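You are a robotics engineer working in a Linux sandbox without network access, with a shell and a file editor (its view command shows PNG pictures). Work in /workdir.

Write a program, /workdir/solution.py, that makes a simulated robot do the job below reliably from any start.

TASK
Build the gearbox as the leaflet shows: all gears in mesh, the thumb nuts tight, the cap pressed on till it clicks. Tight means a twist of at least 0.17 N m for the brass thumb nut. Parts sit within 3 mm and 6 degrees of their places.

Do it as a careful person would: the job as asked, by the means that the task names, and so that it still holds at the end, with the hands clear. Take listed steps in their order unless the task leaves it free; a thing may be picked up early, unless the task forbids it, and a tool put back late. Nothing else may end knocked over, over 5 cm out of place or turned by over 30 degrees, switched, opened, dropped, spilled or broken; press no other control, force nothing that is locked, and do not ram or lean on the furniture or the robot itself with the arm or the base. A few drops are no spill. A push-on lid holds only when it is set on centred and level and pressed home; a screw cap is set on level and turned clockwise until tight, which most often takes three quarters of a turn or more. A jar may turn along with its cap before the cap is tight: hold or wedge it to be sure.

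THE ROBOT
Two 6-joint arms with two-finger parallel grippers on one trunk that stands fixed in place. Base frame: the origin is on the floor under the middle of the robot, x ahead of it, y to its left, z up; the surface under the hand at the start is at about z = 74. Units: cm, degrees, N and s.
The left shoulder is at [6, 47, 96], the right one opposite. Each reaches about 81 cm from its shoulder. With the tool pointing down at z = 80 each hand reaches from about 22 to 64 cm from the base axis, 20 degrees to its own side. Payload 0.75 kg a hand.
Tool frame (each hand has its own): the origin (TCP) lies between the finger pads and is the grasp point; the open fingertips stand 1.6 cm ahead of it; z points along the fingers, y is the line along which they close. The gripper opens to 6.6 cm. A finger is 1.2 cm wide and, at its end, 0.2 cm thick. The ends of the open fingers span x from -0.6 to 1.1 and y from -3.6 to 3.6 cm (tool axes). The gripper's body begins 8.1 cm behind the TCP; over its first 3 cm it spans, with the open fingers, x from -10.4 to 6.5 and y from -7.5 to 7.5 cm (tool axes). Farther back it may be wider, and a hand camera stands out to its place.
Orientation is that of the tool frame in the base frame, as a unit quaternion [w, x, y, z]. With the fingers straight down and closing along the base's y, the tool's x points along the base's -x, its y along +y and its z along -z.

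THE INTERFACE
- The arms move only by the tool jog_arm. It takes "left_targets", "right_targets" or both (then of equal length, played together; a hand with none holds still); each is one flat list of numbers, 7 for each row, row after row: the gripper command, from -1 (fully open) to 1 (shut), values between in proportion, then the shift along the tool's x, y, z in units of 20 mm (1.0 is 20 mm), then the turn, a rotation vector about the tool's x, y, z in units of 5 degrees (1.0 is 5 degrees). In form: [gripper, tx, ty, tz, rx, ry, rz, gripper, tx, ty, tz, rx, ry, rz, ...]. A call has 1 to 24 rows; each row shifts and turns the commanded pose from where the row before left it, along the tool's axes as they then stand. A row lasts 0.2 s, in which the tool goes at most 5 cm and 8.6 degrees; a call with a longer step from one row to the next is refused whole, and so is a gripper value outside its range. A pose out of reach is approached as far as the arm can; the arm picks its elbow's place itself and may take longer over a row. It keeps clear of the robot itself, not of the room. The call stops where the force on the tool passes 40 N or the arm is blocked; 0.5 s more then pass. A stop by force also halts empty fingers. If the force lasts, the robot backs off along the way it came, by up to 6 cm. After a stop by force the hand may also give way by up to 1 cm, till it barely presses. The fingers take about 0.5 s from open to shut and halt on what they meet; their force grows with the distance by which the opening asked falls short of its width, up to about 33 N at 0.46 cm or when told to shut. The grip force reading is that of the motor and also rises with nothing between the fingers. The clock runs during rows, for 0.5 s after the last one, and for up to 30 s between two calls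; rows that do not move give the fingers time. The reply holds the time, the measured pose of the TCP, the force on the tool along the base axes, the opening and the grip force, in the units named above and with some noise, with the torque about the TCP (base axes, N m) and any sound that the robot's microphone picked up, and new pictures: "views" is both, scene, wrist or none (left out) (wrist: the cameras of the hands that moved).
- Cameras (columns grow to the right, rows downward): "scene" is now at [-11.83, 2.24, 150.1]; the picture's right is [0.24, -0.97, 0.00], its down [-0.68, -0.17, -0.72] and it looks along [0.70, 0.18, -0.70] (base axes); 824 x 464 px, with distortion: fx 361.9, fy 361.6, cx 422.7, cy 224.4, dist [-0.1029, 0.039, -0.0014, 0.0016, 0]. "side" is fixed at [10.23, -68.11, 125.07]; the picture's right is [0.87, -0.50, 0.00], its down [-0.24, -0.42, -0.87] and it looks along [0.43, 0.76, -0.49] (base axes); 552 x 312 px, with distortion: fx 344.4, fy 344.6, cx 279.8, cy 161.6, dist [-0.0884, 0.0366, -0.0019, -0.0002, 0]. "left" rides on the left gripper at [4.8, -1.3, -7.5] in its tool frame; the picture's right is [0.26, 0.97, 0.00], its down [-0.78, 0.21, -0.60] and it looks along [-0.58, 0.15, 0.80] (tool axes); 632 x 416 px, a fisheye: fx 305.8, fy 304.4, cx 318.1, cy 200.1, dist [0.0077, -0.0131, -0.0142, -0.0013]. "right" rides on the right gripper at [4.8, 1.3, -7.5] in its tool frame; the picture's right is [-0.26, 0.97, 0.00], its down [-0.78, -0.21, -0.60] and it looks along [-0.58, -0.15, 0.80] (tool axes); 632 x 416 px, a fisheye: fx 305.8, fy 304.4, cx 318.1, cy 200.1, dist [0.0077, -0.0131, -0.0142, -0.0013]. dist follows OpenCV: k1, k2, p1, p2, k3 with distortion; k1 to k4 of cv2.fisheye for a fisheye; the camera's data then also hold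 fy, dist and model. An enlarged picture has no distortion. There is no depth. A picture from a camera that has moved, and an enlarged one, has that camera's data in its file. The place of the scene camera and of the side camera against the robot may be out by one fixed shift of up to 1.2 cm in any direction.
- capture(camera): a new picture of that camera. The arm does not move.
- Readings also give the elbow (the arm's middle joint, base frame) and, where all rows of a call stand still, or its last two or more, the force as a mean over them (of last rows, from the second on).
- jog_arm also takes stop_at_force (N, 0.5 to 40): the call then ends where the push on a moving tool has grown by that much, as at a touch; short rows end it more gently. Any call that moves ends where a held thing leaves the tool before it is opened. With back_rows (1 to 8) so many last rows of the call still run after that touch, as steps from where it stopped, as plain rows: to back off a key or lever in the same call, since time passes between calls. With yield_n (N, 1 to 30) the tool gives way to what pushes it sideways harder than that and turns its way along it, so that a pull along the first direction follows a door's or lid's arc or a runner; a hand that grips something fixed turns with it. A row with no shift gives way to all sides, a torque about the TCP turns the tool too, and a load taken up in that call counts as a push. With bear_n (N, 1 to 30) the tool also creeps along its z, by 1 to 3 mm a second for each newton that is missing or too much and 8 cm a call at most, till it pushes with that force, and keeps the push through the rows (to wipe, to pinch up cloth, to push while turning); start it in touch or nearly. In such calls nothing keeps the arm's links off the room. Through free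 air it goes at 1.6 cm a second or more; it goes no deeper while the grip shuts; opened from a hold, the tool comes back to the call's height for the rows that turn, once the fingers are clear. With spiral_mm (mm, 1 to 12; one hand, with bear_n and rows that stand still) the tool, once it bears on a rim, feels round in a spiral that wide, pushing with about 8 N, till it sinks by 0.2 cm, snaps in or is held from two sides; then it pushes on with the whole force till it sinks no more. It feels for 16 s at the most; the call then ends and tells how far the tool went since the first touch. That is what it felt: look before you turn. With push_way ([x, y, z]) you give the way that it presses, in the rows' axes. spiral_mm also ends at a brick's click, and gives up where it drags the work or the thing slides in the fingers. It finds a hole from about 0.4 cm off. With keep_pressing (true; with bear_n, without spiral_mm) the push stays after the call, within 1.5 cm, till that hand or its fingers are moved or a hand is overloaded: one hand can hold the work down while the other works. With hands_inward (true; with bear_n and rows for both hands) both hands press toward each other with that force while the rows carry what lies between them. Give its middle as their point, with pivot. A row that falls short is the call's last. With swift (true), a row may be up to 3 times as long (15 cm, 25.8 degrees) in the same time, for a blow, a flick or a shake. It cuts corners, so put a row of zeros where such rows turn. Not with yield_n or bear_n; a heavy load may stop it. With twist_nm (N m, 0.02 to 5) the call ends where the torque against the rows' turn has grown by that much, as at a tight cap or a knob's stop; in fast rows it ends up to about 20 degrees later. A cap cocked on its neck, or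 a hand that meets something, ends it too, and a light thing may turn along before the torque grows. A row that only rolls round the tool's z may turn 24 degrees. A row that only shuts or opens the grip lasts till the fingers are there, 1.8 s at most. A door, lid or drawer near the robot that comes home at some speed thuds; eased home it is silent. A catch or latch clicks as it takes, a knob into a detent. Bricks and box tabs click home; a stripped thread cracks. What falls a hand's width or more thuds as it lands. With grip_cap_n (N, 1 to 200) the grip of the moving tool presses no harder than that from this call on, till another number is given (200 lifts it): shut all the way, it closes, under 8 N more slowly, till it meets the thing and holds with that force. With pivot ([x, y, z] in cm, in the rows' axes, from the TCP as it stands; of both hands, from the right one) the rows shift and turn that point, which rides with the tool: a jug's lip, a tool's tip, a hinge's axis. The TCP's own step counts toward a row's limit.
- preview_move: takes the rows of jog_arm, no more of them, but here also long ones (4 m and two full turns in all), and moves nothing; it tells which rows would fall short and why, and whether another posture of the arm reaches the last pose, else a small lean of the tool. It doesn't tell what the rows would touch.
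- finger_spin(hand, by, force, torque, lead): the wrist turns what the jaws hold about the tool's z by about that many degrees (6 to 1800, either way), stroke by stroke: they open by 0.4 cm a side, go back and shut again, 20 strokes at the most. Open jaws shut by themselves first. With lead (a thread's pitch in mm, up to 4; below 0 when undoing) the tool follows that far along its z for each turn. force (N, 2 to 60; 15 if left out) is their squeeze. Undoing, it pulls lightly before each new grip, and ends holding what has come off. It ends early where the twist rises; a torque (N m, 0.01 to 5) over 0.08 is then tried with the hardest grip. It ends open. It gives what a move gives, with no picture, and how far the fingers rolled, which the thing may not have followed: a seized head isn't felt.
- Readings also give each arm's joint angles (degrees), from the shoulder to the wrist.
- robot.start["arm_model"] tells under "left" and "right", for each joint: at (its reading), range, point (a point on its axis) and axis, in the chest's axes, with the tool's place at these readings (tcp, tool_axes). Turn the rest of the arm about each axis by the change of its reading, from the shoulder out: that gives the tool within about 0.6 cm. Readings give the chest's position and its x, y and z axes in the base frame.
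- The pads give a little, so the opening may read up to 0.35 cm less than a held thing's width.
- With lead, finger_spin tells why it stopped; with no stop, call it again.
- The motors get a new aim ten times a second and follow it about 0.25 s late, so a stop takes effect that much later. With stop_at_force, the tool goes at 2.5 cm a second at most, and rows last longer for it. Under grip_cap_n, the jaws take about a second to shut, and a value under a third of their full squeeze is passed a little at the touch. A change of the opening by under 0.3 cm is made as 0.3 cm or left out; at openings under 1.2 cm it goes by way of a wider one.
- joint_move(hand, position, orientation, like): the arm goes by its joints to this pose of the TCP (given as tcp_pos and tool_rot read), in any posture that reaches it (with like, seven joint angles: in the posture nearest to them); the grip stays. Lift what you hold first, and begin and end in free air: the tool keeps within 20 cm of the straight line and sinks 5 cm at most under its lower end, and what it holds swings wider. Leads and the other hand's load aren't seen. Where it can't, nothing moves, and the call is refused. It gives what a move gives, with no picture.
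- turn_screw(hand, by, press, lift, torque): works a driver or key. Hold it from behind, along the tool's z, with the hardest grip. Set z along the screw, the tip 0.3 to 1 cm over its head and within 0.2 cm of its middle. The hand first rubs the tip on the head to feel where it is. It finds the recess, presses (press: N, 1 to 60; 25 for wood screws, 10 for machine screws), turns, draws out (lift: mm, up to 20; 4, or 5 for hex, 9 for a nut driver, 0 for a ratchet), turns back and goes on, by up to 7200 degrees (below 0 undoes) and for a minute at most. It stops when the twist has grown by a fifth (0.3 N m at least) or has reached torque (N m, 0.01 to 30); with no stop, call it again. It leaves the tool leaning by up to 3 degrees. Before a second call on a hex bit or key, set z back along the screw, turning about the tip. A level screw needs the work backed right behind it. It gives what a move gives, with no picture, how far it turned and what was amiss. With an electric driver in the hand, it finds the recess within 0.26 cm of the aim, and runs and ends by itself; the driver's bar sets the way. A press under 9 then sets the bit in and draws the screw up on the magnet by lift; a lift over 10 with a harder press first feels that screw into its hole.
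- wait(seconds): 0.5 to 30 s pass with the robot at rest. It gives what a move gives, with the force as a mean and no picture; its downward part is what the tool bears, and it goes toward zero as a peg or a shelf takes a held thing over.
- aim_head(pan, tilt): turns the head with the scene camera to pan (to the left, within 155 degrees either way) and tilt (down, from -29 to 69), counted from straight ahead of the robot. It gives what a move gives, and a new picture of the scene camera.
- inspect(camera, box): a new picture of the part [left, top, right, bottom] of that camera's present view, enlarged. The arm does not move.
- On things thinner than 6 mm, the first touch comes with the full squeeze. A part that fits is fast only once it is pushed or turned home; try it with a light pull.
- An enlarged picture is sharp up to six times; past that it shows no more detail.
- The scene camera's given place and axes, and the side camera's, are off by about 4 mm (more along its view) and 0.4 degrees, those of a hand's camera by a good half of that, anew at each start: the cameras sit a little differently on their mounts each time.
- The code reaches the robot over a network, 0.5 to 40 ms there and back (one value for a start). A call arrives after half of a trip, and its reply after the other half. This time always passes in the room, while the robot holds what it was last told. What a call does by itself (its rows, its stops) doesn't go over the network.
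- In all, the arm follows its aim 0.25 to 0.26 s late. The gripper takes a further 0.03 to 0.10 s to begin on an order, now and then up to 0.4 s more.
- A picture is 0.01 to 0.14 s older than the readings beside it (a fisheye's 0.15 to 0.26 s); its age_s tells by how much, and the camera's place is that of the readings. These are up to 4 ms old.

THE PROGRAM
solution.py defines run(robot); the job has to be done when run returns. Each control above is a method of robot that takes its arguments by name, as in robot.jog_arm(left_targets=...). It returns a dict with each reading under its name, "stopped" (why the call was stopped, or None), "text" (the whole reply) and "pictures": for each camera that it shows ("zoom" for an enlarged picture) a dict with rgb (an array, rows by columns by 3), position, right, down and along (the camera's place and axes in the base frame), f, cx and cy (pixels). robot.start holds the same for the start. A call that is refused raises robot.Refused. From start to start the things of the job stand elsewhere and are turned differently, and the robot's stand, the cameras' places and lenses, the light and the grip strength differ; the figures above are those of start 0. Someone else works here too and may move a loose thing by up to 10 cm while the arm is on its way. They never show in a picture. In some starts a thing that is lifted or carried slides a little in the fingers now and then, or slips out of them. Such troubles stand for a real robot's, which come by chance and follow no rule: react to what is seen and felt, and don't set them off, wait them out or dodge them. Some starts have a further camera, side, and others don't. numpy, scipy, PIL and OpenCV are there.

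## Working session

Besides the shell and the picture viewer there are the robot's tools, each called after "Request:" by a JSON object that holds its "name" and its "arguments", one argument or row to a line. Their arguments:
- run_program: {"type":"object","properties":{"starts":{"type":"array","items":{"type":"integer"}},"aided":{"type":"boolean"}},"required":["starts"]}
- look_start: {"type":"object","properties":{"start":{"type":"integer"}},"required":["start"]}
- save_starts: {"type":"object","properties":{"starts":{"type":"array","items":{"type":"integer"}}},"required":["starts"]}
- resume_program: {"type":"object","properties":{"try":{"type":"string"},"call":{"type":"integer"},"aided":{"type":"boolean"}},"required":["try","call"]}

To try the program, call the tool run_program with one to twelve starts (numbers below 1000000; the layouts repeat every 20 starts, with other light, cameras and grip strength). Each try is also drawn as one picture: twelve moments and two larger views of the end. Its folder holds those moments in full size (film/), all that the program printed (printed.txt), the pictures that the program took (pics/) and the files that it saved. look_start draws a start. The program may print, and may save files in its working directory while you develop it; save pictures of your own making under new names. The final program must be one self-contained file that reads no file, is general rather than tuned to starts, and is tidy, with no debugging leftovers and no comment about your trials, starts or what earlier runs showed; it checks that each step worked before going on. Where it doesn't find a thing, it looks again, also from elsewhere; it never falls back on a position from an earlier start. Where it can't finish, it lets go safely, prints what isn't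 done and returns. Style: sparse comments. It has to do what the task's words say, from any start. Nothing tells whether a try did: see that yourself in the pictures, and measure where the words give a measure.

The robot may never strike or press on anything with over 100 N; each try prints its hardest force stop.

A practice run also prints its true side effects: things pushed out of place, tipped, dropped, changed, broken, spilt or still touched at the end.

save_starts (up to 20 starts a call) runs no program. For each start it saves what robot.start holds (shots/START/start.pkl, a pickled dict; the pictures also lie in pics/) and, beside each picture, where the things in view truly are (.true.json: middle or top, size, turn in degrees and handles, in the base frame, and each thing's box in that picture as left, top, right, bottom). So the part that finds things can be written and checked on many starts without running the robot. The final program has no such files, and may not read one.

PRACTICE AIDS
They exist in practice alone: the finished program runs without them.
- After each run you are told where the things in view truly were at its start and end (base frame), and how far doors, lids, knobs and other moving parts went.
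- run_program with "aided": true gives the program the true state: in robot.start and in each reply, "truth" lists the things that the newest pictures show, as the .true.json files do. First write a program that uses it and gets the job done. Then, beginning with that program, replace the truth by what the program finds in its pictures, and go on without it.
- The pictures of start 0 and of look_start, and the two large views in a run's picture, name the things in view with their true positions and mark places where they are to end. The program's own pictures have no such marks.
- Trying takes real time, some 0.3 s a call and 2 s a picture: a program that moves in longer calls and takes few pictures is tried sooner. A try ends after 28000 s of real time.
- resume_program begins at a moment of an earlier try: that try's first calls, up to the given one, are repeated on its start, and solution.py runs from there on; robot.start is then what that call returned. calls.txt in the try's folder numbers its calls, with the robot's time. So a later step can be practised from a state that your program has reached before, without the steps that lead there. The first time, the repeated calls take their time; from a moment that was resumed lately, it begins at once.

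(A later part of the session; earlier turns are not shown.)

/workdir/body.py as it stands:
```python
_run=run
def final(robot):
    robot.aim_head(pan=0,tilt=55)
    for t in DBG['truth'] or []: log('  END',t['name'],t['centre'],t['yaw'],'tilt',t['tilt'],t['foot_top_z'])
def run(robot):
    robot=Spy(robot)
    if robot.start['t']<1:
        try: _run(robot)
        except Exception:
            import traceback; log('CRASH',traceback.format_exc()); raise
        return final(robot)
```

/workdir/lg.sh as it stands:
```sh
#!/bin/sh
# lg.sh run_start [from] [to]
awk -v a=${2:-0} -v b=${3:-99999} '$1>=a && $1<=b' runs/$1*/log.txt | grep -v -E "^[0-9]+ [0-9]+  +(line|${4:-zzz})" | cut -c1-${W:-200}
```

Request:
{"name": "run_program", "arguments": {
  "starts": [127,128,129,130,131,132,133,134,135,136,137,138],
  "aided": true
}}

```text
start 127: the program ran to its end; ended at 1320 s after 1020 calls; force stops 0; side effects: none; picture: runs/039_start127/film.png
truly, at the start (base frame, cm): gearbox base middle [51.4, -8.8, 76.9], turned -94.0 degrees; skate bearing middle [38.7, -25.4, 75.5], turned -110.0 degrees; skate bearing middle [36.8, -30.5, 75.5], turned -110.0 degrees; skate bearing middle [35.0, -35.5, 75.5], turned -110.0 degrees; skate bearing middle [33.1, -40.6, 75.5], turned -110.0 degrees; ring gear middle [52.4, 14.4, 74.6], turned 69.0 degrees; planet gear middle [31.2, 12.1, 75.1], turned -68.0 degrees; planet gear middle [37.7, 13.8, 75.1], turned 89.0 degrees; planet gear middle [31.9, -4.3, 75.1], turned -88.0 degrees; sun gear middle [31.9, -15.1, 77.6], turned 45.0 degrees; three-armed cover middle [49.5, -28.1, 75.1], turned 94.0 degrees; hand crank middle [38.3, -5.4, 75.7], turned -87.0 degrees; brass thumb nut middle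 [57.2, -41.1, 74.8], turned 70.0 degrees; brass thumb nut middle [60.7, -33.2, 74.8], turned -57.0 degrees; brass thumb nut middle [59.9, -25.1, 74.8], turned -31.0 degrees; shaft cap middle [30.2, 2.5, 74.7], turned 9.0 degrees
truly, at the end (base frame, cm): gearbox base middle [36.5, -0.4, 76.9], turned -96.0 degrees; skate bearing middle [34.3, -4.7, 75.7], turned -54.0 degrees; skate bearing middle [40.0, -2.1, 75.7], turned -67.0 degrees; skate bearing middle [34.9, 1.5, 75.7], turned -97.0 degrees; skate bearing middle [36.4, -1.7, 75.7], turned -70.0 degrees; ring gear middle [36.4, -1.8, 75.8], turned -29.0 degrees; planet gear middle [34.9, 1.5, 76.5], turned -58.0 degrees; planet gear middle [34.3, -4.7, 76.5], turned 32.0 degrees; planet gear middle [40.0, -2.1, 76.5], turned -90.0 degrees; sun gear middle [36.4, -1.7, 78.9], turned 92.0 degrees; three-armed cover middle [37.2, -0.6, 77.6], turned 144.0 degrees; hand crank middle [36.5, -3.9, 82.4], turned -88.0 degrees; brass thumb nut middle [38.8, 1.7, 79.5], turned 109.0 degrees; brass thumb nut middle [32.2, -1.3, 79.5], turned -74.0 degrees; brass thumb nut middle [38.1, -5.6, 79.5], turned -6.0 degrees; shaft cap middle [36.4, -1.6, 82.4], turned 77.0 degrees
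nut tightened to 0.22 N m
nut tightened to 0.22 N m
nut tightened to 0.26 N m
the gearbox is built

start 128: the program ran to its end; ended at 1578 s after 1314 calls; force stops 0; side effects: none; picture: runs/039_start128/film.png
truly, at the start (base frame, cm): gearbox base middle [57.5, 2.4, 76.9], turned -82.0 degrees; skate bearing middle [37.7, -7.1, 75.5], turned -84.0 degrees; skate bearing middle [38.2, -12.5, 75.5], turned -84.0 degrees; skate bearing middle [38.8, -17.9, 75.5], turned -84.0 degrees; skate bearing middle [39.3, -23.2, 75.5], turned -84.0 degrees; ring gear middle [55.7, 24.2, 74.6], turned 95.0 degrees; planet gear middle [35.4, 22.5, 75.1], turned 8.0 degrees; planet gear middle [38.0, 13.5, 75.1], turned 58.0 degrees; planet gear middle [37.7, 5.2, 75.1], turned 74.0 degrees; sun gear middle [44.2, 23.3, 77.6], turned -9.0 degrees; three-armed cover middle [55.3, -16.7, 75.1], turned 92.0 degrees; hand crank middle [44.4, 14.0, 75.7], turned -91.0 degrees; brass thumb nut middle [40.6, -28.7, 74.8], turned 85.0 degrees; brass thumb nut middle [44.2, -14.5, 74.8], turned -169.0 degrees; brass thumb nut middle [45.8, 3.5, 74.8], turned 37.0 degrees; shaft cap middle [65.7, 17.0, 74.7], turned 92.0 degrees
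truly, at the end (base frame, cm): gearbox base middle [40.1, 3.5, 76.9], turned -98.0 degrees; skate bearing middle [37.7, -0.7, 75.7], turned -110.0 degrees; skate bearing middle [43.5, 1.6, 75.8], turned -73.0 degrees; skate bearing middle [38.6, 5.4, 75.7], turned -50.0 degrees; skate bearing middle [39.9, 2.1, 75.6], turned -53.0 degrees; ring gear middle [39.9, 2.1, 75.8], turned 111.0 degrees; planet gear middle [43.5, 1.5, 76.5], turned 7.0 degrees; planet gear middle [37.7, -0.7, 76.5], turned 66.0 degrees; planet gear middle [38.6, 5.4, 76.5], turned 125.0 degrees; sun gear middle [39.9, 2.1, 78.9], turned -38.0 degrees; three-armed cover middle [40.8, 3.2, 77.6], turned 142.0 degrees; hand crank middle [38.1, 3.5, 82.3], turned 142.0 degrees; brass thumb nut middle [42.6, 5.4, 79.5], turned 1.0 degrees; brass thumb nut middle [41.5, -1.8, 79.5], turned 148.0 degrees; brass thumb nut middle [35.8, 2.7, 79.5], turned 69.0 degrees; shaft cap middle [39.9, 2.1, 82.4], turned 108.0 degrees
setback: stopped in row 4 (left hand): the held thing left the tool; the commanded pose is now the measured one
setback: the ring is not where it was
nut tightened to 0.31 N m
setback: the nut is not tight
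nut tightened to 0.26 N m
nut tightened to 0.24 N m
the gearbox is built

start 129: the program ran to its end; ended at 1239 s after 957 calls; force stops 0; side effects: none; picture: runs/039_start129/film.png
truly, at the start (base frame, cm): gearbox base middle [47.4, 7.0, 76.9], turned -78.0 degrees; skate bearing middle [27.1, -5.1, 75.5], turned -83.0 degrees; skate bearing middle [27.7, -10.5, 75.5], turned -83.0 degrees; skate bearing middle [28.4, -15.9, 75.5], turned -83.0 degrees; skate bearing middle [29.0, -21.2, 75.5], turned -83.0 degrees; ring gear middle [47.5, 27.1, 74.6], turned -82.0 degrees; planet gear middle [31.4, 21.5, 75.1], turned -82.0 degrees; planet gear middle [34.7, 9.3, 75.1], turned -177.0 degrees; planet gear middle [27.3, 1.3, 75.1], turned -41.0 degrees; sun gear middle [26.5, 33.8, 77.6], turned -148.0 degrees; three-armed cover middle [51.1, -14.9, 75.1], turned -85.0 degrees; hand crank middle [34.4, 33.9, 75.7], turned 178.0 degrees; brass thumb nut middle [42.0, -23.4, 74.8], turned -127.0 degrees; brass thumb nut middle [35.4, 15.1, 74.8], turned 81.0 degrees; brass thumb nut middle [34.7, -14.2, 74.8], turned -129.0 degrees; shaft cap middle [30.6, 14.6, 74.7], turned 58.0 degrees
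truly, at the end (base frame, cm): gearbox base middle [38.2, 0.4, 76.9], turned -82.0 degrees; skate bearing middle [37.1, -4.4, 75.7], turned -150.0 degrees; skate bearing middle [36.2, 1.8, 75.6], turned -104.0 degrees; skate bearing middle [42.0, -0.5, 75.7], turned -91.0 degrees; skate bearing middle [38.4, -1.0, 75.6], turned -118.0 degrees; ring gear middle [38.4, -1.0, 75.8], turned -161.0 degrees; planet gear middle [42.0, -0.5, 76.5], turned -155.0 degrees; planet gear middle [36.2, 1.8, 76.4], turned 175.0 degrees; planet gear middle [37.1, -4.4, 76.5], turned -96.0 degrees; sun gear middle [38.4, -0.9, 78.9], turned -112.0 degrees; three-armed cover middle [37.2, -1.2, 77.6], turned -81.0 degrees; hand crank middle [36.9, 1.0, 82.3], turned 128.0 degrees; brass thumb nut middle [41.1, -4.3, 79.5], turned 162.0 degrees; brass thumb nut middle [40.0, 2.9, 79.5], turned -107.0 degrees; brass thumb nut middle [34.3, -1.6, 79.5], turned -153.0 degrees; shaft cap middle [38.3, -0.8, 82.4], turned 80.0 degrees
nut tightened to 0.26 N m
nut tightened to 0.31 N m
nut tightened to 0.26 N m
the gearbox is built

start 130: the program ran to its end; ended at 1398 s after 1083 calls; force stops 0; side effects: none; picture: runs/039_start130/film.png
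truly, at the start (base frame, cm): gearbox base middle [53.5, 5.3, 76.9], turned -92.0 degrees; skate bearing middle [30.6, -10.7, 75.5], turned -89.0 degrees; skate bearing middle [30.7, -16.1, 75.5], turned -89.0 degrees; skate bearing middle [30.8, -21.5, 75.5], turned -89.0 degrees; skate bearing middle [30.9, -26.9, 75.5], turned -89.0 degrees; ring gear middle [54.2, 23.9, 74.6], turned -101.0 degrees; planet gear middle [41.2, 13.1, 75.1], turned 170.0 degrees; planet gear middle [32.2, 25.1, 75.1], turned -100.0 degrees; planet gear middle [37.4, -9.7, 75.1], turned 82.0 degrees; sun gear middle [33.7, 18.2, 77.6], turned 81.0 degrees; three-armed cover middle [50.4, -13.2, 75.1], turned -91.0 degrees; hand crank middle [40.1, -1.6, 75.7], turned 13.0 degrees; brass thumb nut middle [30.1, -4.7, 74.8], turned 26.0 degrees; brass thumb nut middle [45.5, -28.5, 74.8], turned -102.0 degrees; brass thumb nut middle [41.6, -20.0, 74.8], turned -65.0 degrees; shaft cap middle [35.1, 9.2, 74.7], turned 37.0 degrees
truly, at the end (base frame, cm): gearbox base middle [34.9, 2.2, 76.9], turned -82.0 degrees; skate bearing middle [33.7, -2.5, 75.7], turned -157.0 degrees; skate bearing middle [32.9, 3.7, 75.7], turned -112.0 degrees; skate bearing middle [38.7, 1.3, 75.8], turned -97.0 degrees; skate bearing middle [35.1, 0.9, 75.6], turned -96.0 degrees; ring gear middle [35.1, 0.9, 75.8], turned -150.0 degrees; planet gear middle [33.0, 3.7, 76.5], turned 90.0 degrees; planet gear middle [38.7, 1.3, 76.6], turned -119.0 degrees; planet gear middle [33.7, -2.5, 76.5], turned -1.0 degrees; sun gear middle [35.1, 0.8, 78.9], turned 59.0 degrees; three-armed cover middle [33.9, 0.6, 77.6], turned -82.0 degrees; hand crank middle [36.3, 2.8, 82.3], turned 59.0 degrees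; brass thumb nut middle [37.7, -2.5, 79.5], turned 20.0 degrees; brass thumb nut middle [36.7, 4.7, 79.5], turned -99.0 degrees; brass thumb nut middle [31.0, 0.3, 79.5], turned -72.0 degrees; shaft cap middle [35.1, 0.9, 82.4], turned 20.0 degrees
nut tightened to 0.27 N m
nut tightened to 0.28 N m
nut tightened to 0.27 N m
the gearbox is built

start 131: the program ran to its end; ended at 1480 s after 1206 calls; force stops 0; side effects: none; picture: runs/039_start131/film.png
truly, at the start (base frame, cm): gearbox base middle [56.5, 0.7, 76.9], turned -94.0 degrees; skate bearing middle [34.6, -12.8, 75.5], turned -91.0 degrees; skate bearing middle [34.5, -18.2, 75.5], turned -91.0 degrees; skate bearing middle [34.4, -23.5, 75.5], turned -91.0 degrees; skate bearing middle [34.2, -28.9, 75.5], turned -91.0 degrees; ring gear middle [52.3, 22.1, 74.6], turned 163.0 degrees; planet gear middle [39.0, 21.8, 75.1], turned 102.0 degrees; planet gear middle [36.8, 15.4, 75.1], turned -85.0 degrees; planet gear middle [36.5, 5.8, 75.1], turned 114.0 degrees; sun gear middle [43.9, -3.5, 77.6], turned -130.0 degrees; three-armed cover middle [57.4, -18.9, 75.1], turned 74.0 degrees; hand crank middle [44.6, 7.1, 75.7], turned -90.0 degrees; brass thumb nut middle [46.5, -18.3, 74.8], turned 101.0 degrees; brass thumb nut middle [44.8, -26.3, 74.8], turned -71.0 degrees; brass thumb nut middle [42.5, -32.0, 74.8], turned -160.0 degrees; shaft cap middle [37.0, -5.5, 74.7], turned -79.0 degrees
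truly, at the end (base frame, cm): gearbox base middle [38.6, 1.4, 76.9], turned -98.0 degrees; skate bearing middle [36.1, -2.8, 75.7], turned -23.0 degrees; skate bearing middle [41.9, -0.5, 75.7], turned -86.0 degrees; skate bearing middle [37.0, 3.4, 75.7], turned -115.0 degrees; skate bearing middle [38.4, 0.0, 75.6], turned 22.0 degrees; ring gear middle [38.3, 0.0, 75.8], turned -158.0 degrees; planet gear middle [41.9, -0.5, 76.5], turned 98.0 degrees; planet gear middle [36.1, -2.8, 76.5], turned -79.0 degrees; planet gear middle [37.0, 3.3, 76.5], turned 160.0 degrees; sun gear middle [38.4, 0.1, 78.9], turned -130.0 degrees; three-armed cover middle [39.2, 1.1, 77.6], turned 142.0 degrees; hand crank middle [39.2, -2.1, 82.3], turned -70.0 degrees; brass thumb nut middle [39.9, -3.9, 79.5], turned 103.0 degrees; brass thumb nut middle [34.2, 0.7, 79.5], turned -68.0 degrees; brass thumb nut middle [41.0, 3.3, 79.5], turned 176.0 degrees; shaft cap middle [38.4, 0.1, 82.4], turned -27.0 degrees
setback: the nut is not tight
nut tightened to 0.23 N m
nut tightened to 0.28 N m
nut tightened to 0.23 N m
the gearbox is built

start 132: the program ran to its end; ended at 1452 s after 1147 calls; force stops 0; side effects: none; picture: runs/039_start132/film.png
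truly, at the start (base frame, cm): gearbox base middle [52.6, -5.2, 76.9], turned -88.0 degrees; skate bearing middle [31.8, -13.0, 75.5], turned -97.0 degrees; skate bearing middle [31.1, -18.3, 75.5], turned -97.0 degrees; skate bearing middle [30.4, -23.7, 75.5], turned -97.0 degrees; skate bearing middle [29.8, -29.0, 75.5], turned -97.0 degrees; ring gear middle [52.7, 22.8, 74.6], turned -93.0 degrees; planet gear middle [50.0, 9.2, 75.1], turned -9.0 degrees; planet gear middle [32.4, 18.9, 75.1], turned 119.0 degrees; planet gear middle [36.5, -4.6, 75.1], turned 85.0 degrees; sun gear middle [40.6, 13.0, 77.6], turned -125.0 degrees; three-armed cover middle [54.2, -28.0, 75.1], turned -3.0 degrees; hand crank middle [32.2, 5.3, 75.7], turned 131.0 degrees; brass thumb nut middle [38.1, -23.7, 74.8], turned -113.0 degrees; brass thumb nut middle [37.7, -12.1, 74.8], turned -122.0 degrees; brass thumb nut middle [44.8, -18.3, 74.8], turned 104.0 degrees; shaft cap middle [42.7, 19.5, 74.7], turned 14.0 degrees
truly, at the end (base frame, cm): gearbox base middle [34.5, -1.2, 76.9], turned -109.0 degrees; skate bearing middle [37.4, -3.7, 75.7], turned -67.0 degrees; skate bearing middle [31.3, -4.9, 75.7], turned -37.0 degrees; skate bearing middle [34.0, -2.5, 75.6], turned -97.0 degrees; skate bearing middle [33.4, 1.0, 75.7], turned -136.0 degrees; ring gear middle [33.9, -2.5, 75.8], turned -108.0 degrees; planet gear middle [31.3, -4.8, 76.5], turned -33.0 degrees; planet gear middle [33.4, 1.0, 76.5], turned -180.0 degrees; planet gear middle [37.4, -3.7, 76.5], turned 88.0 degrees; sun gear middle [34.0, -2.5, 78.9], turned -143.0 degrees; three-armed cover middle [34.3, -3.8, 77.6], turned 10.0 degrees; hand crank middle [31.9, -1.6, 82.3], turned 157.0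 degrees; brass thumb nut middle [37.2, 0.2, 79.5], turned -161.0 degrees; brass thumb nut middle [34.8, -6.6, 79.5], turned -115.0 degrees; brass thumb nut middle [30.1, -1.1, 79.5], turned 68.0 degrees; shaft cap middle [34.0, -2.5, 82.4], turned 7.0 degrees
nut tightened to 0.27 N m
nut tightened to 0.29 N m
setback: stopped in row 1 (left hand): the held thing left the tool; the commanded pose is now the measured one
nut tightened to 0.28 N m
the gearbox is built

start 133: the program ran to its end; ended at 791 s after 740 calls; force stops 1, the hardest at 40 N; side effects: none; picture: runs/039_start133/film.png
truly, at the start (base frame, cm): gearbox base middle [53.2, 8.0, 76.9], turned -81.0 degrees; skate bearing middle [29.3, -3.8, 75.5], turned -90.0 degrees; skate bearing middle [29.3, -9.2, 75.5], turned -90.0 degrees; skate bearing middle [29.2, -14.6, 75.5], turned -90.0 degrees; skate bearing middle [29.2, -20.0, 75.5], turned -90.0 degrees; ring gear middle [52.9, 25.9, 74.6], turned -89.0 degrees; planet gear middle [31.9, 31.2, 75.1], turned -86.0 degrees; planet gear middle [54.9, 37.2, 75.1], turned -22.0 degrees; planet gear middle [32.5, 23.3, 75.1], turned 107.0 degrees; sun gear middle [42.2, 28.9, 77.6], turned -82.0 degrees; three-armed cover middle [55.0, -12.1, 75.1], turned 10.0 degrees; hand crank middle [33.5, 13.7, 75.7], turned -73.0 degrees; brass thumb nut middle [36.5, -1.6, 74.8], turned -99.0 degrees; brass thumb nut middle [44.4, -20.5, 74.8], turned -172.0 degrees; brass thumb nut middle [37.3, -7.9, 74.8], turned 51.0 degrees; shaft cap middle [39.4, 12.0, 74.7], turned -112.0 degrees
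truly, at the end (base frame, cm): gearbox base middle [39.5, 1.1, 76.9], turned -78.0 degrees; skate bearing middle [38.7, -3.7, 75.7], turned -153.0 degrees; skate bearing middle [37.4, 2.5, 75.7], turned -93.0 degrees; skate bearing middle [39.8, -0.2, 75.7], turned -92.0 degrees; skate bearing middle [43.3, 0.5, 75.7], turned -49.0 degrees; ring gear middle [39.8, -0.3, 75.8], turned 178.0 degrees; planet gear middle [43.3, -0.3, 77.0], turned -155.0 degrees; planet gear middle [54.9, 37.2, 75.1], turned -22.0 degrees; planet gear middle [37.4, 2.4, 76.5], turned 75.0 degrees; sun gear middle [42.2, 28.9, 77.6], turned -82.0 degrees; three-armed cover middle [55.0, -12.1, 75.1], turned 10.0 degrees; hand crank middle [33.5, 13.7, 75.7], turned -73.0 degrees; brass thumb nut middle [41.7, -13.5, 74.8], turned -115.0 degrees; brass thumb nut middle [44.4, -20.5, 74.8], turned -172.0 degrees; brass thumb nut middle [36.8, -17.4, 74.8], turned 53.0 degrees; shaft cap middle [39.9, 17.8, 74.7], turned -126.0 degrees
setback: stopped in row 6 (left hand): the held thing left the tool; the commanded pose is now the measured one
setback: the planet is not on its seat
setback: the planet is not on its seat
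setback: the planet is not on its seat
setback: the planet is not on its seat
setback: the planet is not on its seat
setback: the planet is not on its seat
setback: the planet is not on its seat
not done (it failed again and again): planet, planet, sun, cover, nut, nut, nut, crank, cap

start 134: the program ran to its end; ended at 1645 s after 1336 calls; force stops 2, the hardest at 42 N; side effects: none; picture: runs/039_start134/film.png
truly, at the start (base frame, cm): gearbox base middle [50.5, 2.4, 76.9], turned -90.0 degrees; skate bearing middle [32.0, -7.9, 75.5], turned -90.0 degrees; skate bearing middle [32.0, -13.3, 75.5], turned -90.0 degrees; skate bearing middle [32.0, -18.7, 75.5], turned -90.0 degrees; skate bearing middle [32.0, -24.1, 75.5], turned -90.0 degrees; ring gear middle [52.4, 27.5, 74.6], turned -177.0 degrees; planet gear middle [33.6, 28.9, 75.1], turned 14.0 degrees; planet gear middle [40.2, 23.1, 75.1], turned 101.0 degrees; planet gear middle [39.2, -11.5, 75.1], turned -134.0 degrees; sun gear middle [38.9, 14.1, 77.6], turned 106.0 degrees; three-armed cover middle [52.3, -20.4, 75.1], turned 135.0 degrees; hand crank middle [33.2, 5.4, 75.7], turned 41.0 degrees; brass thumb nut middle [30.2, -3.6, 74.8], turned -178.0 degrees; brass thumb nut middle [59.6, -9.5, 74.8], turned 89.0 degrees; brass thumb nut middle [40.6, -22.1, 74.8], turned -74.0 degrees; shaft cap middle [36.9, -5.0, 74.7], turned 92.0 degrees
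truly, at the end (base frame, cm): gearbox base middle [35.3, 4.6, 76.9], turned -87.0 degrees; skate bearing middle [33.7, 0.0, 75.7], turned -176.0 degrees; skate bearing middle [33.4, 6.2, 75.7], turned -86.0 degrees; skate bearing middle [38.9, 3.4, 75.6], turned -100.0 degrees; skate bearing middle [35.3, 3.2, 75.7], turned -55.0 degrees; ring gear middle [35.4, 3.1, 75.8], turned 137.0 degrees; planet gear middle [33.4, 6.2, 76.5], turned -60.0 degrees; planet gear middle [38.9, 3.4, 76.4], turned 58.0 degrees; planet gear middle [33.7, -0.1, 76.5], turned -149.0 degrees; sun gear middle [35.3, 3.3, 78.9], turned 112.0 degrees; three-armed cover middle [35.9, 4.4, 77.6], turned 154.0 degrees; hand crank middle [34.5, 5.5, 82.3], turned 112.0 degrees; brass thumb nut middle [31.2, 3.0, 79.5], turned 107.0 degrees; brass thumb nut middle [37.2, 7.0, 79.5], turned 114.0 degrees; brass thumb nut middle [37.7, -0.3, 79.5], turned -29.0 degrees; shaft cap middle [35.3, 3.4, 82.4], turned 115.0 degrees
nut tightened to 0.27 N m
nut tightened to 0.30 N m
setback: the nut is not tight
nut tightened to 0.31 N m
the gearbox is built

start 135: the program ran to its end; ended at 412 s after 338 calls; force stops 0; side effects: none; picture: runs/039_start135/film.png
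truly, at the start (base frame, cm): gearbox base middle [53.3, -7.3, 76.9], turned -82.0 degrees; skate bearing middle [38.4, -21.1, 75.5], turned -117.0 degrees; skate bearing middle [35.9, -25.9, 75.5], turned -117.0 degrees; skate bearing middle [33.5, -30.7, 75.5], turned -117.0 degrees; skate bearing middle [31.0, -35.5, 75.5], turned -117.0 degrees; ring gear middle [51.3, 10.9, 74.6], turned -92.0 degrees; planet gear middle [38.5, -11.8, 75.1], turned 73.0 degrees; planet gear middle [30.5, 3.0, 75.1], turned 102.0 degrees; planet gear middle [32.1, 12.5, 75.1], turned 84.0 degrees; sun gear middle [39.2, 6.7, 77.6], turned 31.0 degrees; three-armed cover middle [52.9, -24.8, 75.1], turned 5.0 degrees; hand crank middle [55.7, 22.4, 75.7], turned 10.0 degrees; brass thumb nut middle [35.3, -2.9, 74.8], turned 33.0 degrees; brass thumb nut middle [31.2, -8.0, 74.8], turned 69.0 degrees; brass thumb nut middle [48.4, -38.2, 74.8], turned -1.0 degrees; shaft cap middle [32.3, -16.2, 74.7], turned 4.0 degrees
truly, at the end (base frame, cm): gearbox base middle [35.7, -0.9, 76.9], turned -103.0 degrees; skate bearing middle [33.4, 1.5, 76.3], turned -104.0 degrees; skate bearing middle [35.9, -26.0, 75.5], turned -117.0 degrees; skate bearing middle [33.4, -30.8, 75.5], turned -117.0 degrees; skate bearing middle [31.0, -35.6, 75.5], turned -117.0 degrees; ring gear middle [51.3, 10.9, 74.6], turned -92.0 degrees; planet gear middle [49.0, -32.2, 75.1], turned 60.0 degrees; planet gear middle [29.3, -22.0, 75.1], turned 72.0 degrees; planet gear middle [32.1, 12.5, 75.1], turned 84.0 degrees; sun gear middle [39.1, 16.7, 77.6], turned 31.0 degrees; three-armed cover middle [52.9, -24.8, 75.1], turned 5.0 degrees; hand crank middle [55.7, 22.4, 75.7], turned 10.0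 degrees; brass thumb nut middle [54.4, -35.8, 74.8], turned -12.0 degrees; brass thumb nut middle [40.2, -35.0, 74.8], turned 24.0 degrees; brass thumb nut middle [48.4, -38.2, 74.8], turned -1.0 degrees; shaft cap middle [32.3, -16.2, 74.7], turned 4.0 degrees
setback: the bearing is not on its seat
setback: the bearing is not on its seat
setback: the bearing is not on its seat
setback: the bearing is not on its seat
setback: the bearing is not on its seat
setback: the bearing is not on its seat
setback: the bearing is not on its seat
setback: the bearing is not on its seat
not done (it failed again and again): bearing, bearing, bearing, bearing, ring, planet, planet, planet, sun, cover, nut, nut, nut, crank, cap

start 136: the program ran to its end; ended at 741 s after 670 calls; force stops 0; side effects: none; picture: runs/039_start136/film.png
truly, at the start (base frame, cm): gearbox base middle [53.6, 2.2, 76.9], turned -92.0 degrees; skate bearing middle [30.8, -4.2, 75.5], turned -80.0 degrees; skate bearing middle [31.7, -9.5, 75.5], turned -80.0 degrees; skate bearing middle [32.6, -14.8, 75.5], turned -80.0 degrees; skate bearing middle [33.6, -20.2, 75.5], turned -80.0 degrees; ring gear middle [51.0, 21.0, 74.6], turned -90.0 degrees; planet gear middle [30.0, 26.2, 75.1], turned -91.0 degrees; planet gear middle [41.3, -0.1, 75.1], turned -160.0 degrees; planet gear middle [32.6, 8.9, 75.1], turned 114.0 degrees; sun gear middle [50.7, 33.3, 77.6], turned -167.0 degrees; three-armed cover middle [54.2, -22.7, 75.1], turned 28.0 degrees; hand crank middle [40.0, 10.7, 75.7], turned -105.0 degrees; brass thumb nut middle [59.0, -9.9, 74.8], turned -13.0 degrees; brass thumb nut middle [54.7, -11.8, 74.8], turned 83.0 degrees; brass thumb nut middle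 [40.0, -20.9, 74.8], turned 18.0 degrees; shaft cap middle [41.3, -10.3, 74.7], turned -51.0 degrees
truly, at the end (base frame, cm): gearbox base middle [40.8, 0.9, 76.9], turned -104.0 degrees; skate bearing middle [37.9, -3.0, 75.7], turned 45.0 degrees; skate bearing middle [43.9, -1.3, 75.6], turned -76.0 degrees; skate bearing middle [39.5, 3.0, 75.7], turned -46.0 degrees; skate bearing middle [40.5, -0.4, 75.7], turned 13.0 degrees; ring gear middle [40.4, -0.5, 75.8], turned -73.0 degrees; planet gear middle [30.0, 26.2, 75.1], turned -91.0 degrees; planet gear middle [38.5, -2.9, 77.0], turned -157.0 degrees; planet gear middle [32.1, 13.8, 75.1], turned 115.0 degrees; sun gear middle [50.7, 33.3, 77.6], turned -167.0 degrees; three-armed cover middle [54.2, -22.7, 75.1], turned 28.0 degrees; hand crank middle [39.2, 18.8, 75.7], turned -59.0 degrees; brass thumb nut middle [59.0, -9.9, 74.8], turned -13.0 degrees; brass thumb nut middle [54.7, -11.8, 74.8], turned 83.0 degrees; brass thumb nut middle [40.0, -20.9, 74.8], turned 18.0 degrees; shaft cap middle [41.3, -10.3, 74.7], turned -51.0 degrees
setback: the planet is not on its seat
setback: the planet is not on its seat
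setback: the planet is not on its seat
setback: the planet is not on its seat
setback: the planet is not on its seat
setback: the planet is not on its seat
setback: the planet is not on its seat
setback: the planet is not on its seat
not done (it failed again and again): planet, planet, planet, sun, cover, nut, nut, nut, crank, cap

start 137: the program ran to its end; ended at 536 s after 515 calls; force stops 0; side effects: gb ring is still touched; picture: runs/039_start137/film.png
truly, at the start (base frame, cm): gearbox base middle [50.5, -7.6, 76.9], turned -90.0 degrees; skate bearing middle [30.1, -19.9, 75.5], turned -89.0 degrees; skate bearing middle [30.3, -25.3, 75.5], turned -89.0 degrees; skate bearing middle [30.4, -30.7, 75.5], turned -89.0 degrees; skate bearing middle [30.5, -36.1, 75.5], turned -89.0 degrees; ring gear middle [52.4, 11.7, 74.6], turned -101.0 degrees; planet gear middle [31.7, 10.1, 75.1], turned -110.0 degrees; planet gear middle [31.1, -9.3, 75.1], turned 58.0 degrees; planet gear middle [39.9, 8.8, 75.1], turned -55.0 degrees; sun gear middle [39.8, 18.9, 77.6], turned 15.0 degrees; three-armed cover middle [55.1, -32.3, 75.1], turned 10.0 degrees; hand crank middle [38.0, -4.6, 75.7], turned -85.0 degrees; brass thumb nut middle [37.7, -17.3, 74.8], turned 82.0 degrees; brass thumb nut middle [55.6, -22.8, 74.8], turned 152.0 degrees; brass thumb nut middle [42.4, -23.8, 74.8], turned -84.0 degrees; shaft cap middle [46.6, -22.2, 74.7], turned 60.0 degrees
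truly, at the end (base frame, cm): gearbox base middle [35.0, -0.5, 76.9], turned -106.0 degrees; skate bearing middle [38.1, -2.9, 75.7], turned -75.0 degrees; skate bearing middle [32.0, -4.3, 75.7], turned -30.0 degrees; skate bearing middle [33.8, 1.6, 75.7], turned -45.0 degrees; skate bearing middle [34.6, -1.9, 75.7], turned -74.0 degrees; ring gear middle [35.0, -1.7, 92.0], turned -125.0 degrees; planet gear middle [31.7, 10.1, 75.1], turned -110.0 degrees; planet gear middle [39.4, -37.0, 75.1], turned 3.0 degrees; planet gear middle [32.4, 16.9, 75.1], turned -70.0 degrees; sun gear middle [39.8, 18.9, 77.6], turned 15.0 degrees; three-armed cover middle [55.1, -32.3, 75.1], turned 10.0 degrees; hand crank middle [39.5, -28.9, 75.7], turned 173.0 degrees; brass thumb nut middle [37.7, -17.3, 74.8], turned 82.0 degrees; brass thumb nut middle [55.6, -22.8, 74.8], turned 152.0 degrees; brass thumb nut middle [42.4, -23.8, 74.8], turned -84.0 degrees; shaft cap middle [46.6, -22.2, 74.7], turned 60.0 degrees
setback: the crank is not where it was
setback: the ring does not go in
setback: there is no place for the ring
setback: there is no place for the ring
setback: there is no place for the ring
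setback: there is no place for the ring
setback: there is no place for the ring
setback: there is no place for the ring
setback: there is no place for the ring
not done (it failed again and again): ring, planet, planet, planet, sun, cover, nut, nut, nut, crank, cap

start 138: the program ran to its end; ended at 695 s after 626 calls; force stops 0; side effects: none; picture: runs/039_start138/film.png
truly, at the start (base frame, cm): gearbox base middle [52.2, 0.9, 76.9], turned -2.0 degrees; skate bearing middle [29.5, -2.2, 75.5], turned -82.0 degrees; skate bearing middle [30.2, -7.6, 75.5], turned -82.0 degrees; skate bearing middle [31.0, -12.9, 75.5], turned -82.0 degrees; skate bearing middle [31.7, -18.3, 75.5], turned -82.0 degrees; ring gear middle [52.0, 28.5, 74.6], turned -139.0 degrees; planet gear middle [36.6, 28.9, 75.1], turned 101.0 degrees; planet gear middle [32.8, 20.1, 75.1], turned -177.0 degrees; planet gear middle [32.6, 6.9, 75.1], turned 53.0 degrees; sun gear middle [39.2, 22.0, 77.6], turned -90.0 degrees; three-armed cover middle [52.3, -20.6, 75.1], turned -68.0 degrees; hand crank middle [39.7, 12.6, 75.7], turned -80.0 degrees; brass thumb nut middle [49.7, -9.7, 74.8], turned 4.0 degrees; brass thumb nut middle [40.1, -18.6, 74.8], turned -74.0 degrees; brass thumb nut middle [38.0, -23.9, 74.8], turned -95.0 degrees; shaft cap middle [38.5, 4.8, 74.7], turned -5.0 degrees
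truly, at the end (base frame, cm): gearbox base middle [38.9, 2.1, 76.9], turned 1.0 degrees; skate bearing middle [37.2, 0.3, 75.7], turned -37.0 degrees; skate bearing middle [43.5, 0.4, 75.7], turned -115.0 degrees; skate bearing middle [40.3, 2.1, 75.8], turned -91.0 degrees; skate bearing middle [40.2, 5.7, 75.7], turned -60.0 degrees; ring gear middle [40.4, 2.1, 75.8], turned -139.0 degrees; planet gear middle [36.6, 28.9, 75.1], turned 101.0 degrees; planet gear middle [32.8, 20.1, 75.1], turned -177.0 degrees; planet gear middle [40.5, 5.4, 77.0], turned 101.0 degrees; sun gear middle [39.2, 22.0, 77.6], turned -90.0 degrees; three-armed cover middle [52.3, -20.6, 75.1], turned -68.0 degrees; hand crank middle [45.4, 15.1, 75.7], turned -50.0 degrees; brass thumb nut middle [49.7, -9.7, 74.8], turned 4.0 degrees; brass thumb nut middle [40.1, -18.6, 74.8], turned -74.0 degrees; brass thumb nut middle [38.0, -23.9, 74.8], turned -95.0 degrees; shaft cap middle [35.5, 14.2, 74.7], turned 9.0 degrees
setback: the planet is not on its seat
setback: the planet is not on its seat
setback: the planet is not on its seat
setback: the planet is not on its seat
setback: the planet is not on its seat
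setback: the planet is not on its seat
setback: the planet is not on its seat
setback: the planet is not on its seat
not done (it failed again and again): planet, planet, planet, sun, cover, nut, nut, nut, crank, cap
```

```bash
cd /workdir && cp -r src bak/src_039; tail -90 mon.txt | awk 'NR%10==1' | cut -c1-100; f() { n=$(grep -m1 "SETBACK the $2" runs/039_start$1/log.txt | cut -d' ' -f1); ./lg.sh 039_start$1 $((n-$3)) $n "travel|plan" | grep -v "TRUE skate" | cut -c1-150; echo; }; f 136 "planet is not" 45; f 138 "planet is not" 45
```

```text
02:31:48 749 0.22 9 684 1394 13 846 1193 1237 421 1379 1454 978 618 1492
02:41:49 471 0.39 2 684 1394 13 846 1193 1237 421 1415 1454 978 618 1559
02:51:50 357 0.24 1 684 1394 13 846 1193 1237 421 1415 1454 978 618 1559
03:01:52 2470 1.42 45 487 538 510 543 535 543 539 546 412 523 480 493
03:11:53 1774 0.04 29 701 867 714 788 825 756 791 909 412 741 536 695
03:21:54 1777 0.31 29 882 1039 882 966 992 932 791 1093 412 741 536 695
03:31:54 1777 0.23 29 1063 1148 1044 1058 1128 1107 791 1219 412 741 536 695
03:41:55 1641 0.09 26 1175 1357 1239 1232 1289 1224 791 1386 412 741 536 695
03:51:55 809 0.24 10 1320 1565 1239 1398 1480 1452 791 1632 412 741 536 695
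514 525    lower 0.0 [0.92 3.18 8.49] [8.6, 10.1, 9.5]
515 526    lower 3.0 [1.34 3.77 8.09] [8.2, 11.5, 11.7]
516 527    lower 6.0 [1.61 4.02 7.98] [10.2, 11.9, 13.9]
521 531  base 0.65 [ 0.01  0.06 -0.05]
521 531  measure planet 0.7 [-0.03 -0.01  0.75 -7.73 19.19  0.58]
521 531   TRUE planet gear [38.2, -2.7, 77.0] -151.0 tilt 21 [75.0, 79.0]
521 531  place planet [ 3.15 -1.81  2.05] 20.69
531 542  dip [-0.21 -0.41  0.27]
532 543    lower 0.0 [0.18 0.13 7.32] [-4.4, -7.3, 4.2]
533 544    lower 3.0 [0.7  0.35 6.93] [-0.1, -2.8, 7.1]
534 544    lower 6.0 [1.   0.28 6.55] [5.3, 5.4, 13.7]
535 546    lower 9.0 [1.15 0.18 6.4 ] [6.6, 7.4, 17.9]
536 546    lower 12.0 [1.24 0.1  6.3 ] [7.4, 7.6, 21.9]
537 547    lower 15.0 [1.36 0.16 6.18] [5.9, 6.7, 26.2]
538 548    lower 18.0 [1.4  0.01 6.18] [-0.6, -1.7, 27.2]
539 549    lower 21.0 [1.39 0.13 6.08] [5.1, 5.9, 31.7]
540 550    lower 24.0 [1.46 0.06 6.08] [3.5, 2.9, 35.4]
540 550  pressed [1.46 0.06 6.58]
544 553  base 0.62 [0.01 0.02 0.15]
544 553  measure planet 0.31 [-0.01 -0.02  0.88 -7.84 16.73 -0.93]
544 553   TRUE planet gear [38.3, -2.7, 77.0] -151.0 tilt 22 [75.0, 79.0]
544 553  place planet [ 3.14 -1.8   2.18] 18.47
548 560  dip [0.7  2.49 0.66]
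549 561    lower 0.0 [0.12 1.52 6.74] [7.9, 10.2, 9.1]
550 562    lower 0.0 [0.15 1.59 6.72] [-0.8, 0.3, 10.3]
551 562    lower 3.0 [0.9  2.07 6.21] [7.9, 9.7, 13.2]
552 563    lower 6.0 [1.14 1.37 5.87] [8.1, 9.0, 16.0]
553 564    lower 9.0 [1.41 1.26 5.71] [6.8, 5.8, 20.2]
554 565    lower 12.0 [1.87 0.62 5.61] [2.0, 1.8, 18.2]
555 566    lower 15.0 [ 2.77 -1.46  4.77] [8.7, 7.7, 24.5]
555 566  pressed [ 2.77 -1.46  4.77]
559 569  base 0.64 [-0.01 -0.01 -0.03]
559 569  measure planet 0.23 [ 0.   -0.01  1.02  8.39 15.33 -1.39]
559 569   TRUE planet gear [38.5, -2.9, 77.0] -157.0 tilt 22 [75.1, 79.0]
559 569  place planet [ 3.12 -1.8   1.3 ] 0.0
559 569 SETBACK the planet is not on its seat

470 491  dip [ 0.74  0.27 -0.5 ]
471 492    lower 0.0 [ 0.16 -0.14 18.67] [0.6, 0.6, 3.3]
472 493    lower 0.0 [ 0.07  0.02 12.73] [0.9, 0.0, 3.2]
473 494    lower 0.0 [-0.76  0.98  4.6 ] [-3.9, 9.1, 2.0]
474 494    lower 0.0 [ 0.06 -0.81  0.99] [-10.6, 17.8, 6.8]
475 496    lower 0.0 [ 0.06 -0.97  0.98] [0.9, -2.3, 8.1]
476 496    lower 3.0 [ 0.16 -1.06  0.68] [6.1, -9.9, 12.2]
481 500  base 0.6 [ 0.04 -0.01 -0.07]
481 500  measure ring 0.79 [-0.02 -0.06  0.08 -0.13  0.13  0.75]
481 500   TRUE ring gear [40.3, 2.1, 75.8] -138.0 tilt 0 [75.2, 76.4]
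481 500  place ring [-0.02 -0.06  1.28] 0.19
481 500 plan planet 0.17
481 500 PICK planet [27.89 13.07 74.22] cost 0.17 left lean 0.0 stretch 40.39 53.47
484 506  spot planet 0.63 [ 0.2  -0.06  0.02 -0.02  0.   -0.05]
492 512  dip [ 0.63 -0.21  1.19]
493 513  gap 2.1 [ 0.88 -0.16  1.12]
497 518  hand planet 0.52 2.1 [-0.02  0.03  0.02 -0.05 -0.05  0.18]
499 519  base 0.62 [-0.    0.02 -0.1 ]
499 519  measure ring 0.63 [ 0.03  0.02 -0.02  0.27 -0.04  0.01]
506 525  dip [ 0.55 -0.45 -1.6 ]
507 526    lower 0.0 [ 1.87 -2.03  9.13] [-0.3, -1.1, 9.3]
508 527    lower 3.0 [ 2.08 -2.15  6.59] [3.9, -4.2, 8.5]
509 528    lower 3.0 [ 3.36 -2.98  5.8 ] [6.5, -5.4, 13.3]
510 529    lower 6.0 [ 3.78 -3.3   5.12] [11.3, -12.5, 13.3]
515 533  base 0.59 [0.02 0.03 0.06]
515 533  measure planet 0.18 [ 0.   -0.    0.84  0.03  0.17 -8.68]
515 533   TRUE planet gear [40.5, 5.4, 77.0] 101.0 tilt 21 [74.9, 79.1]
515 533  place planet [0.  3.6 1.3] 0.0
515 533 SETBACK the planet is not on its seat
```

```bash
cd /workdir && ls && wc -l src/*.py dbg.py body.py
```

```text
arm0.py
bak
body.py
body1.py
data
dbg.py
dev.py
kin.py
lg.sh
mk0.sh
mon.txt
mont.py
pics
runs
shapes_p.py
shots
solution.py
src
st1.py
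start0
t1.py
t10.py
t11.py
t12.py
t13.py
t14.py
t15.py
t16.py
t17.py
t18.py
t19.py
t2.py
t20.py
t21.py
t22.py
t23.py
t3.py
t4.py
t5.py
t6.py
t7.py
t8.py
t9.py
v
  193 src/a_geom.py
  105 src/b_parts.py
  176 src/c_view.py
  286 src/d_arm.py
  100 src/e_table.py
   64 src/f_rig.py
  403 src/g_bench.py
  447 src/h_job.py
   52 dbg.py
   11 body.py
 1837 total
01:45 Dec31: implemented run_down due/slow rows, snap, home thresholds; first full runs 038+ (mon.txt = load monitor)
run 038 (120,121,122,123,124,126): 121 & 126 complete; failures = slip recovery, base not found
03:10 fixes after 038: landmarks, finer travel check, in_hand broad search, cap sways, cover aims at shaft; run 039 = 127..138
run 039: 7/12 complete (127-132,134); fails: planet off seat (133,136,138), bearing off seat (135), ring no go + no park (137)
```

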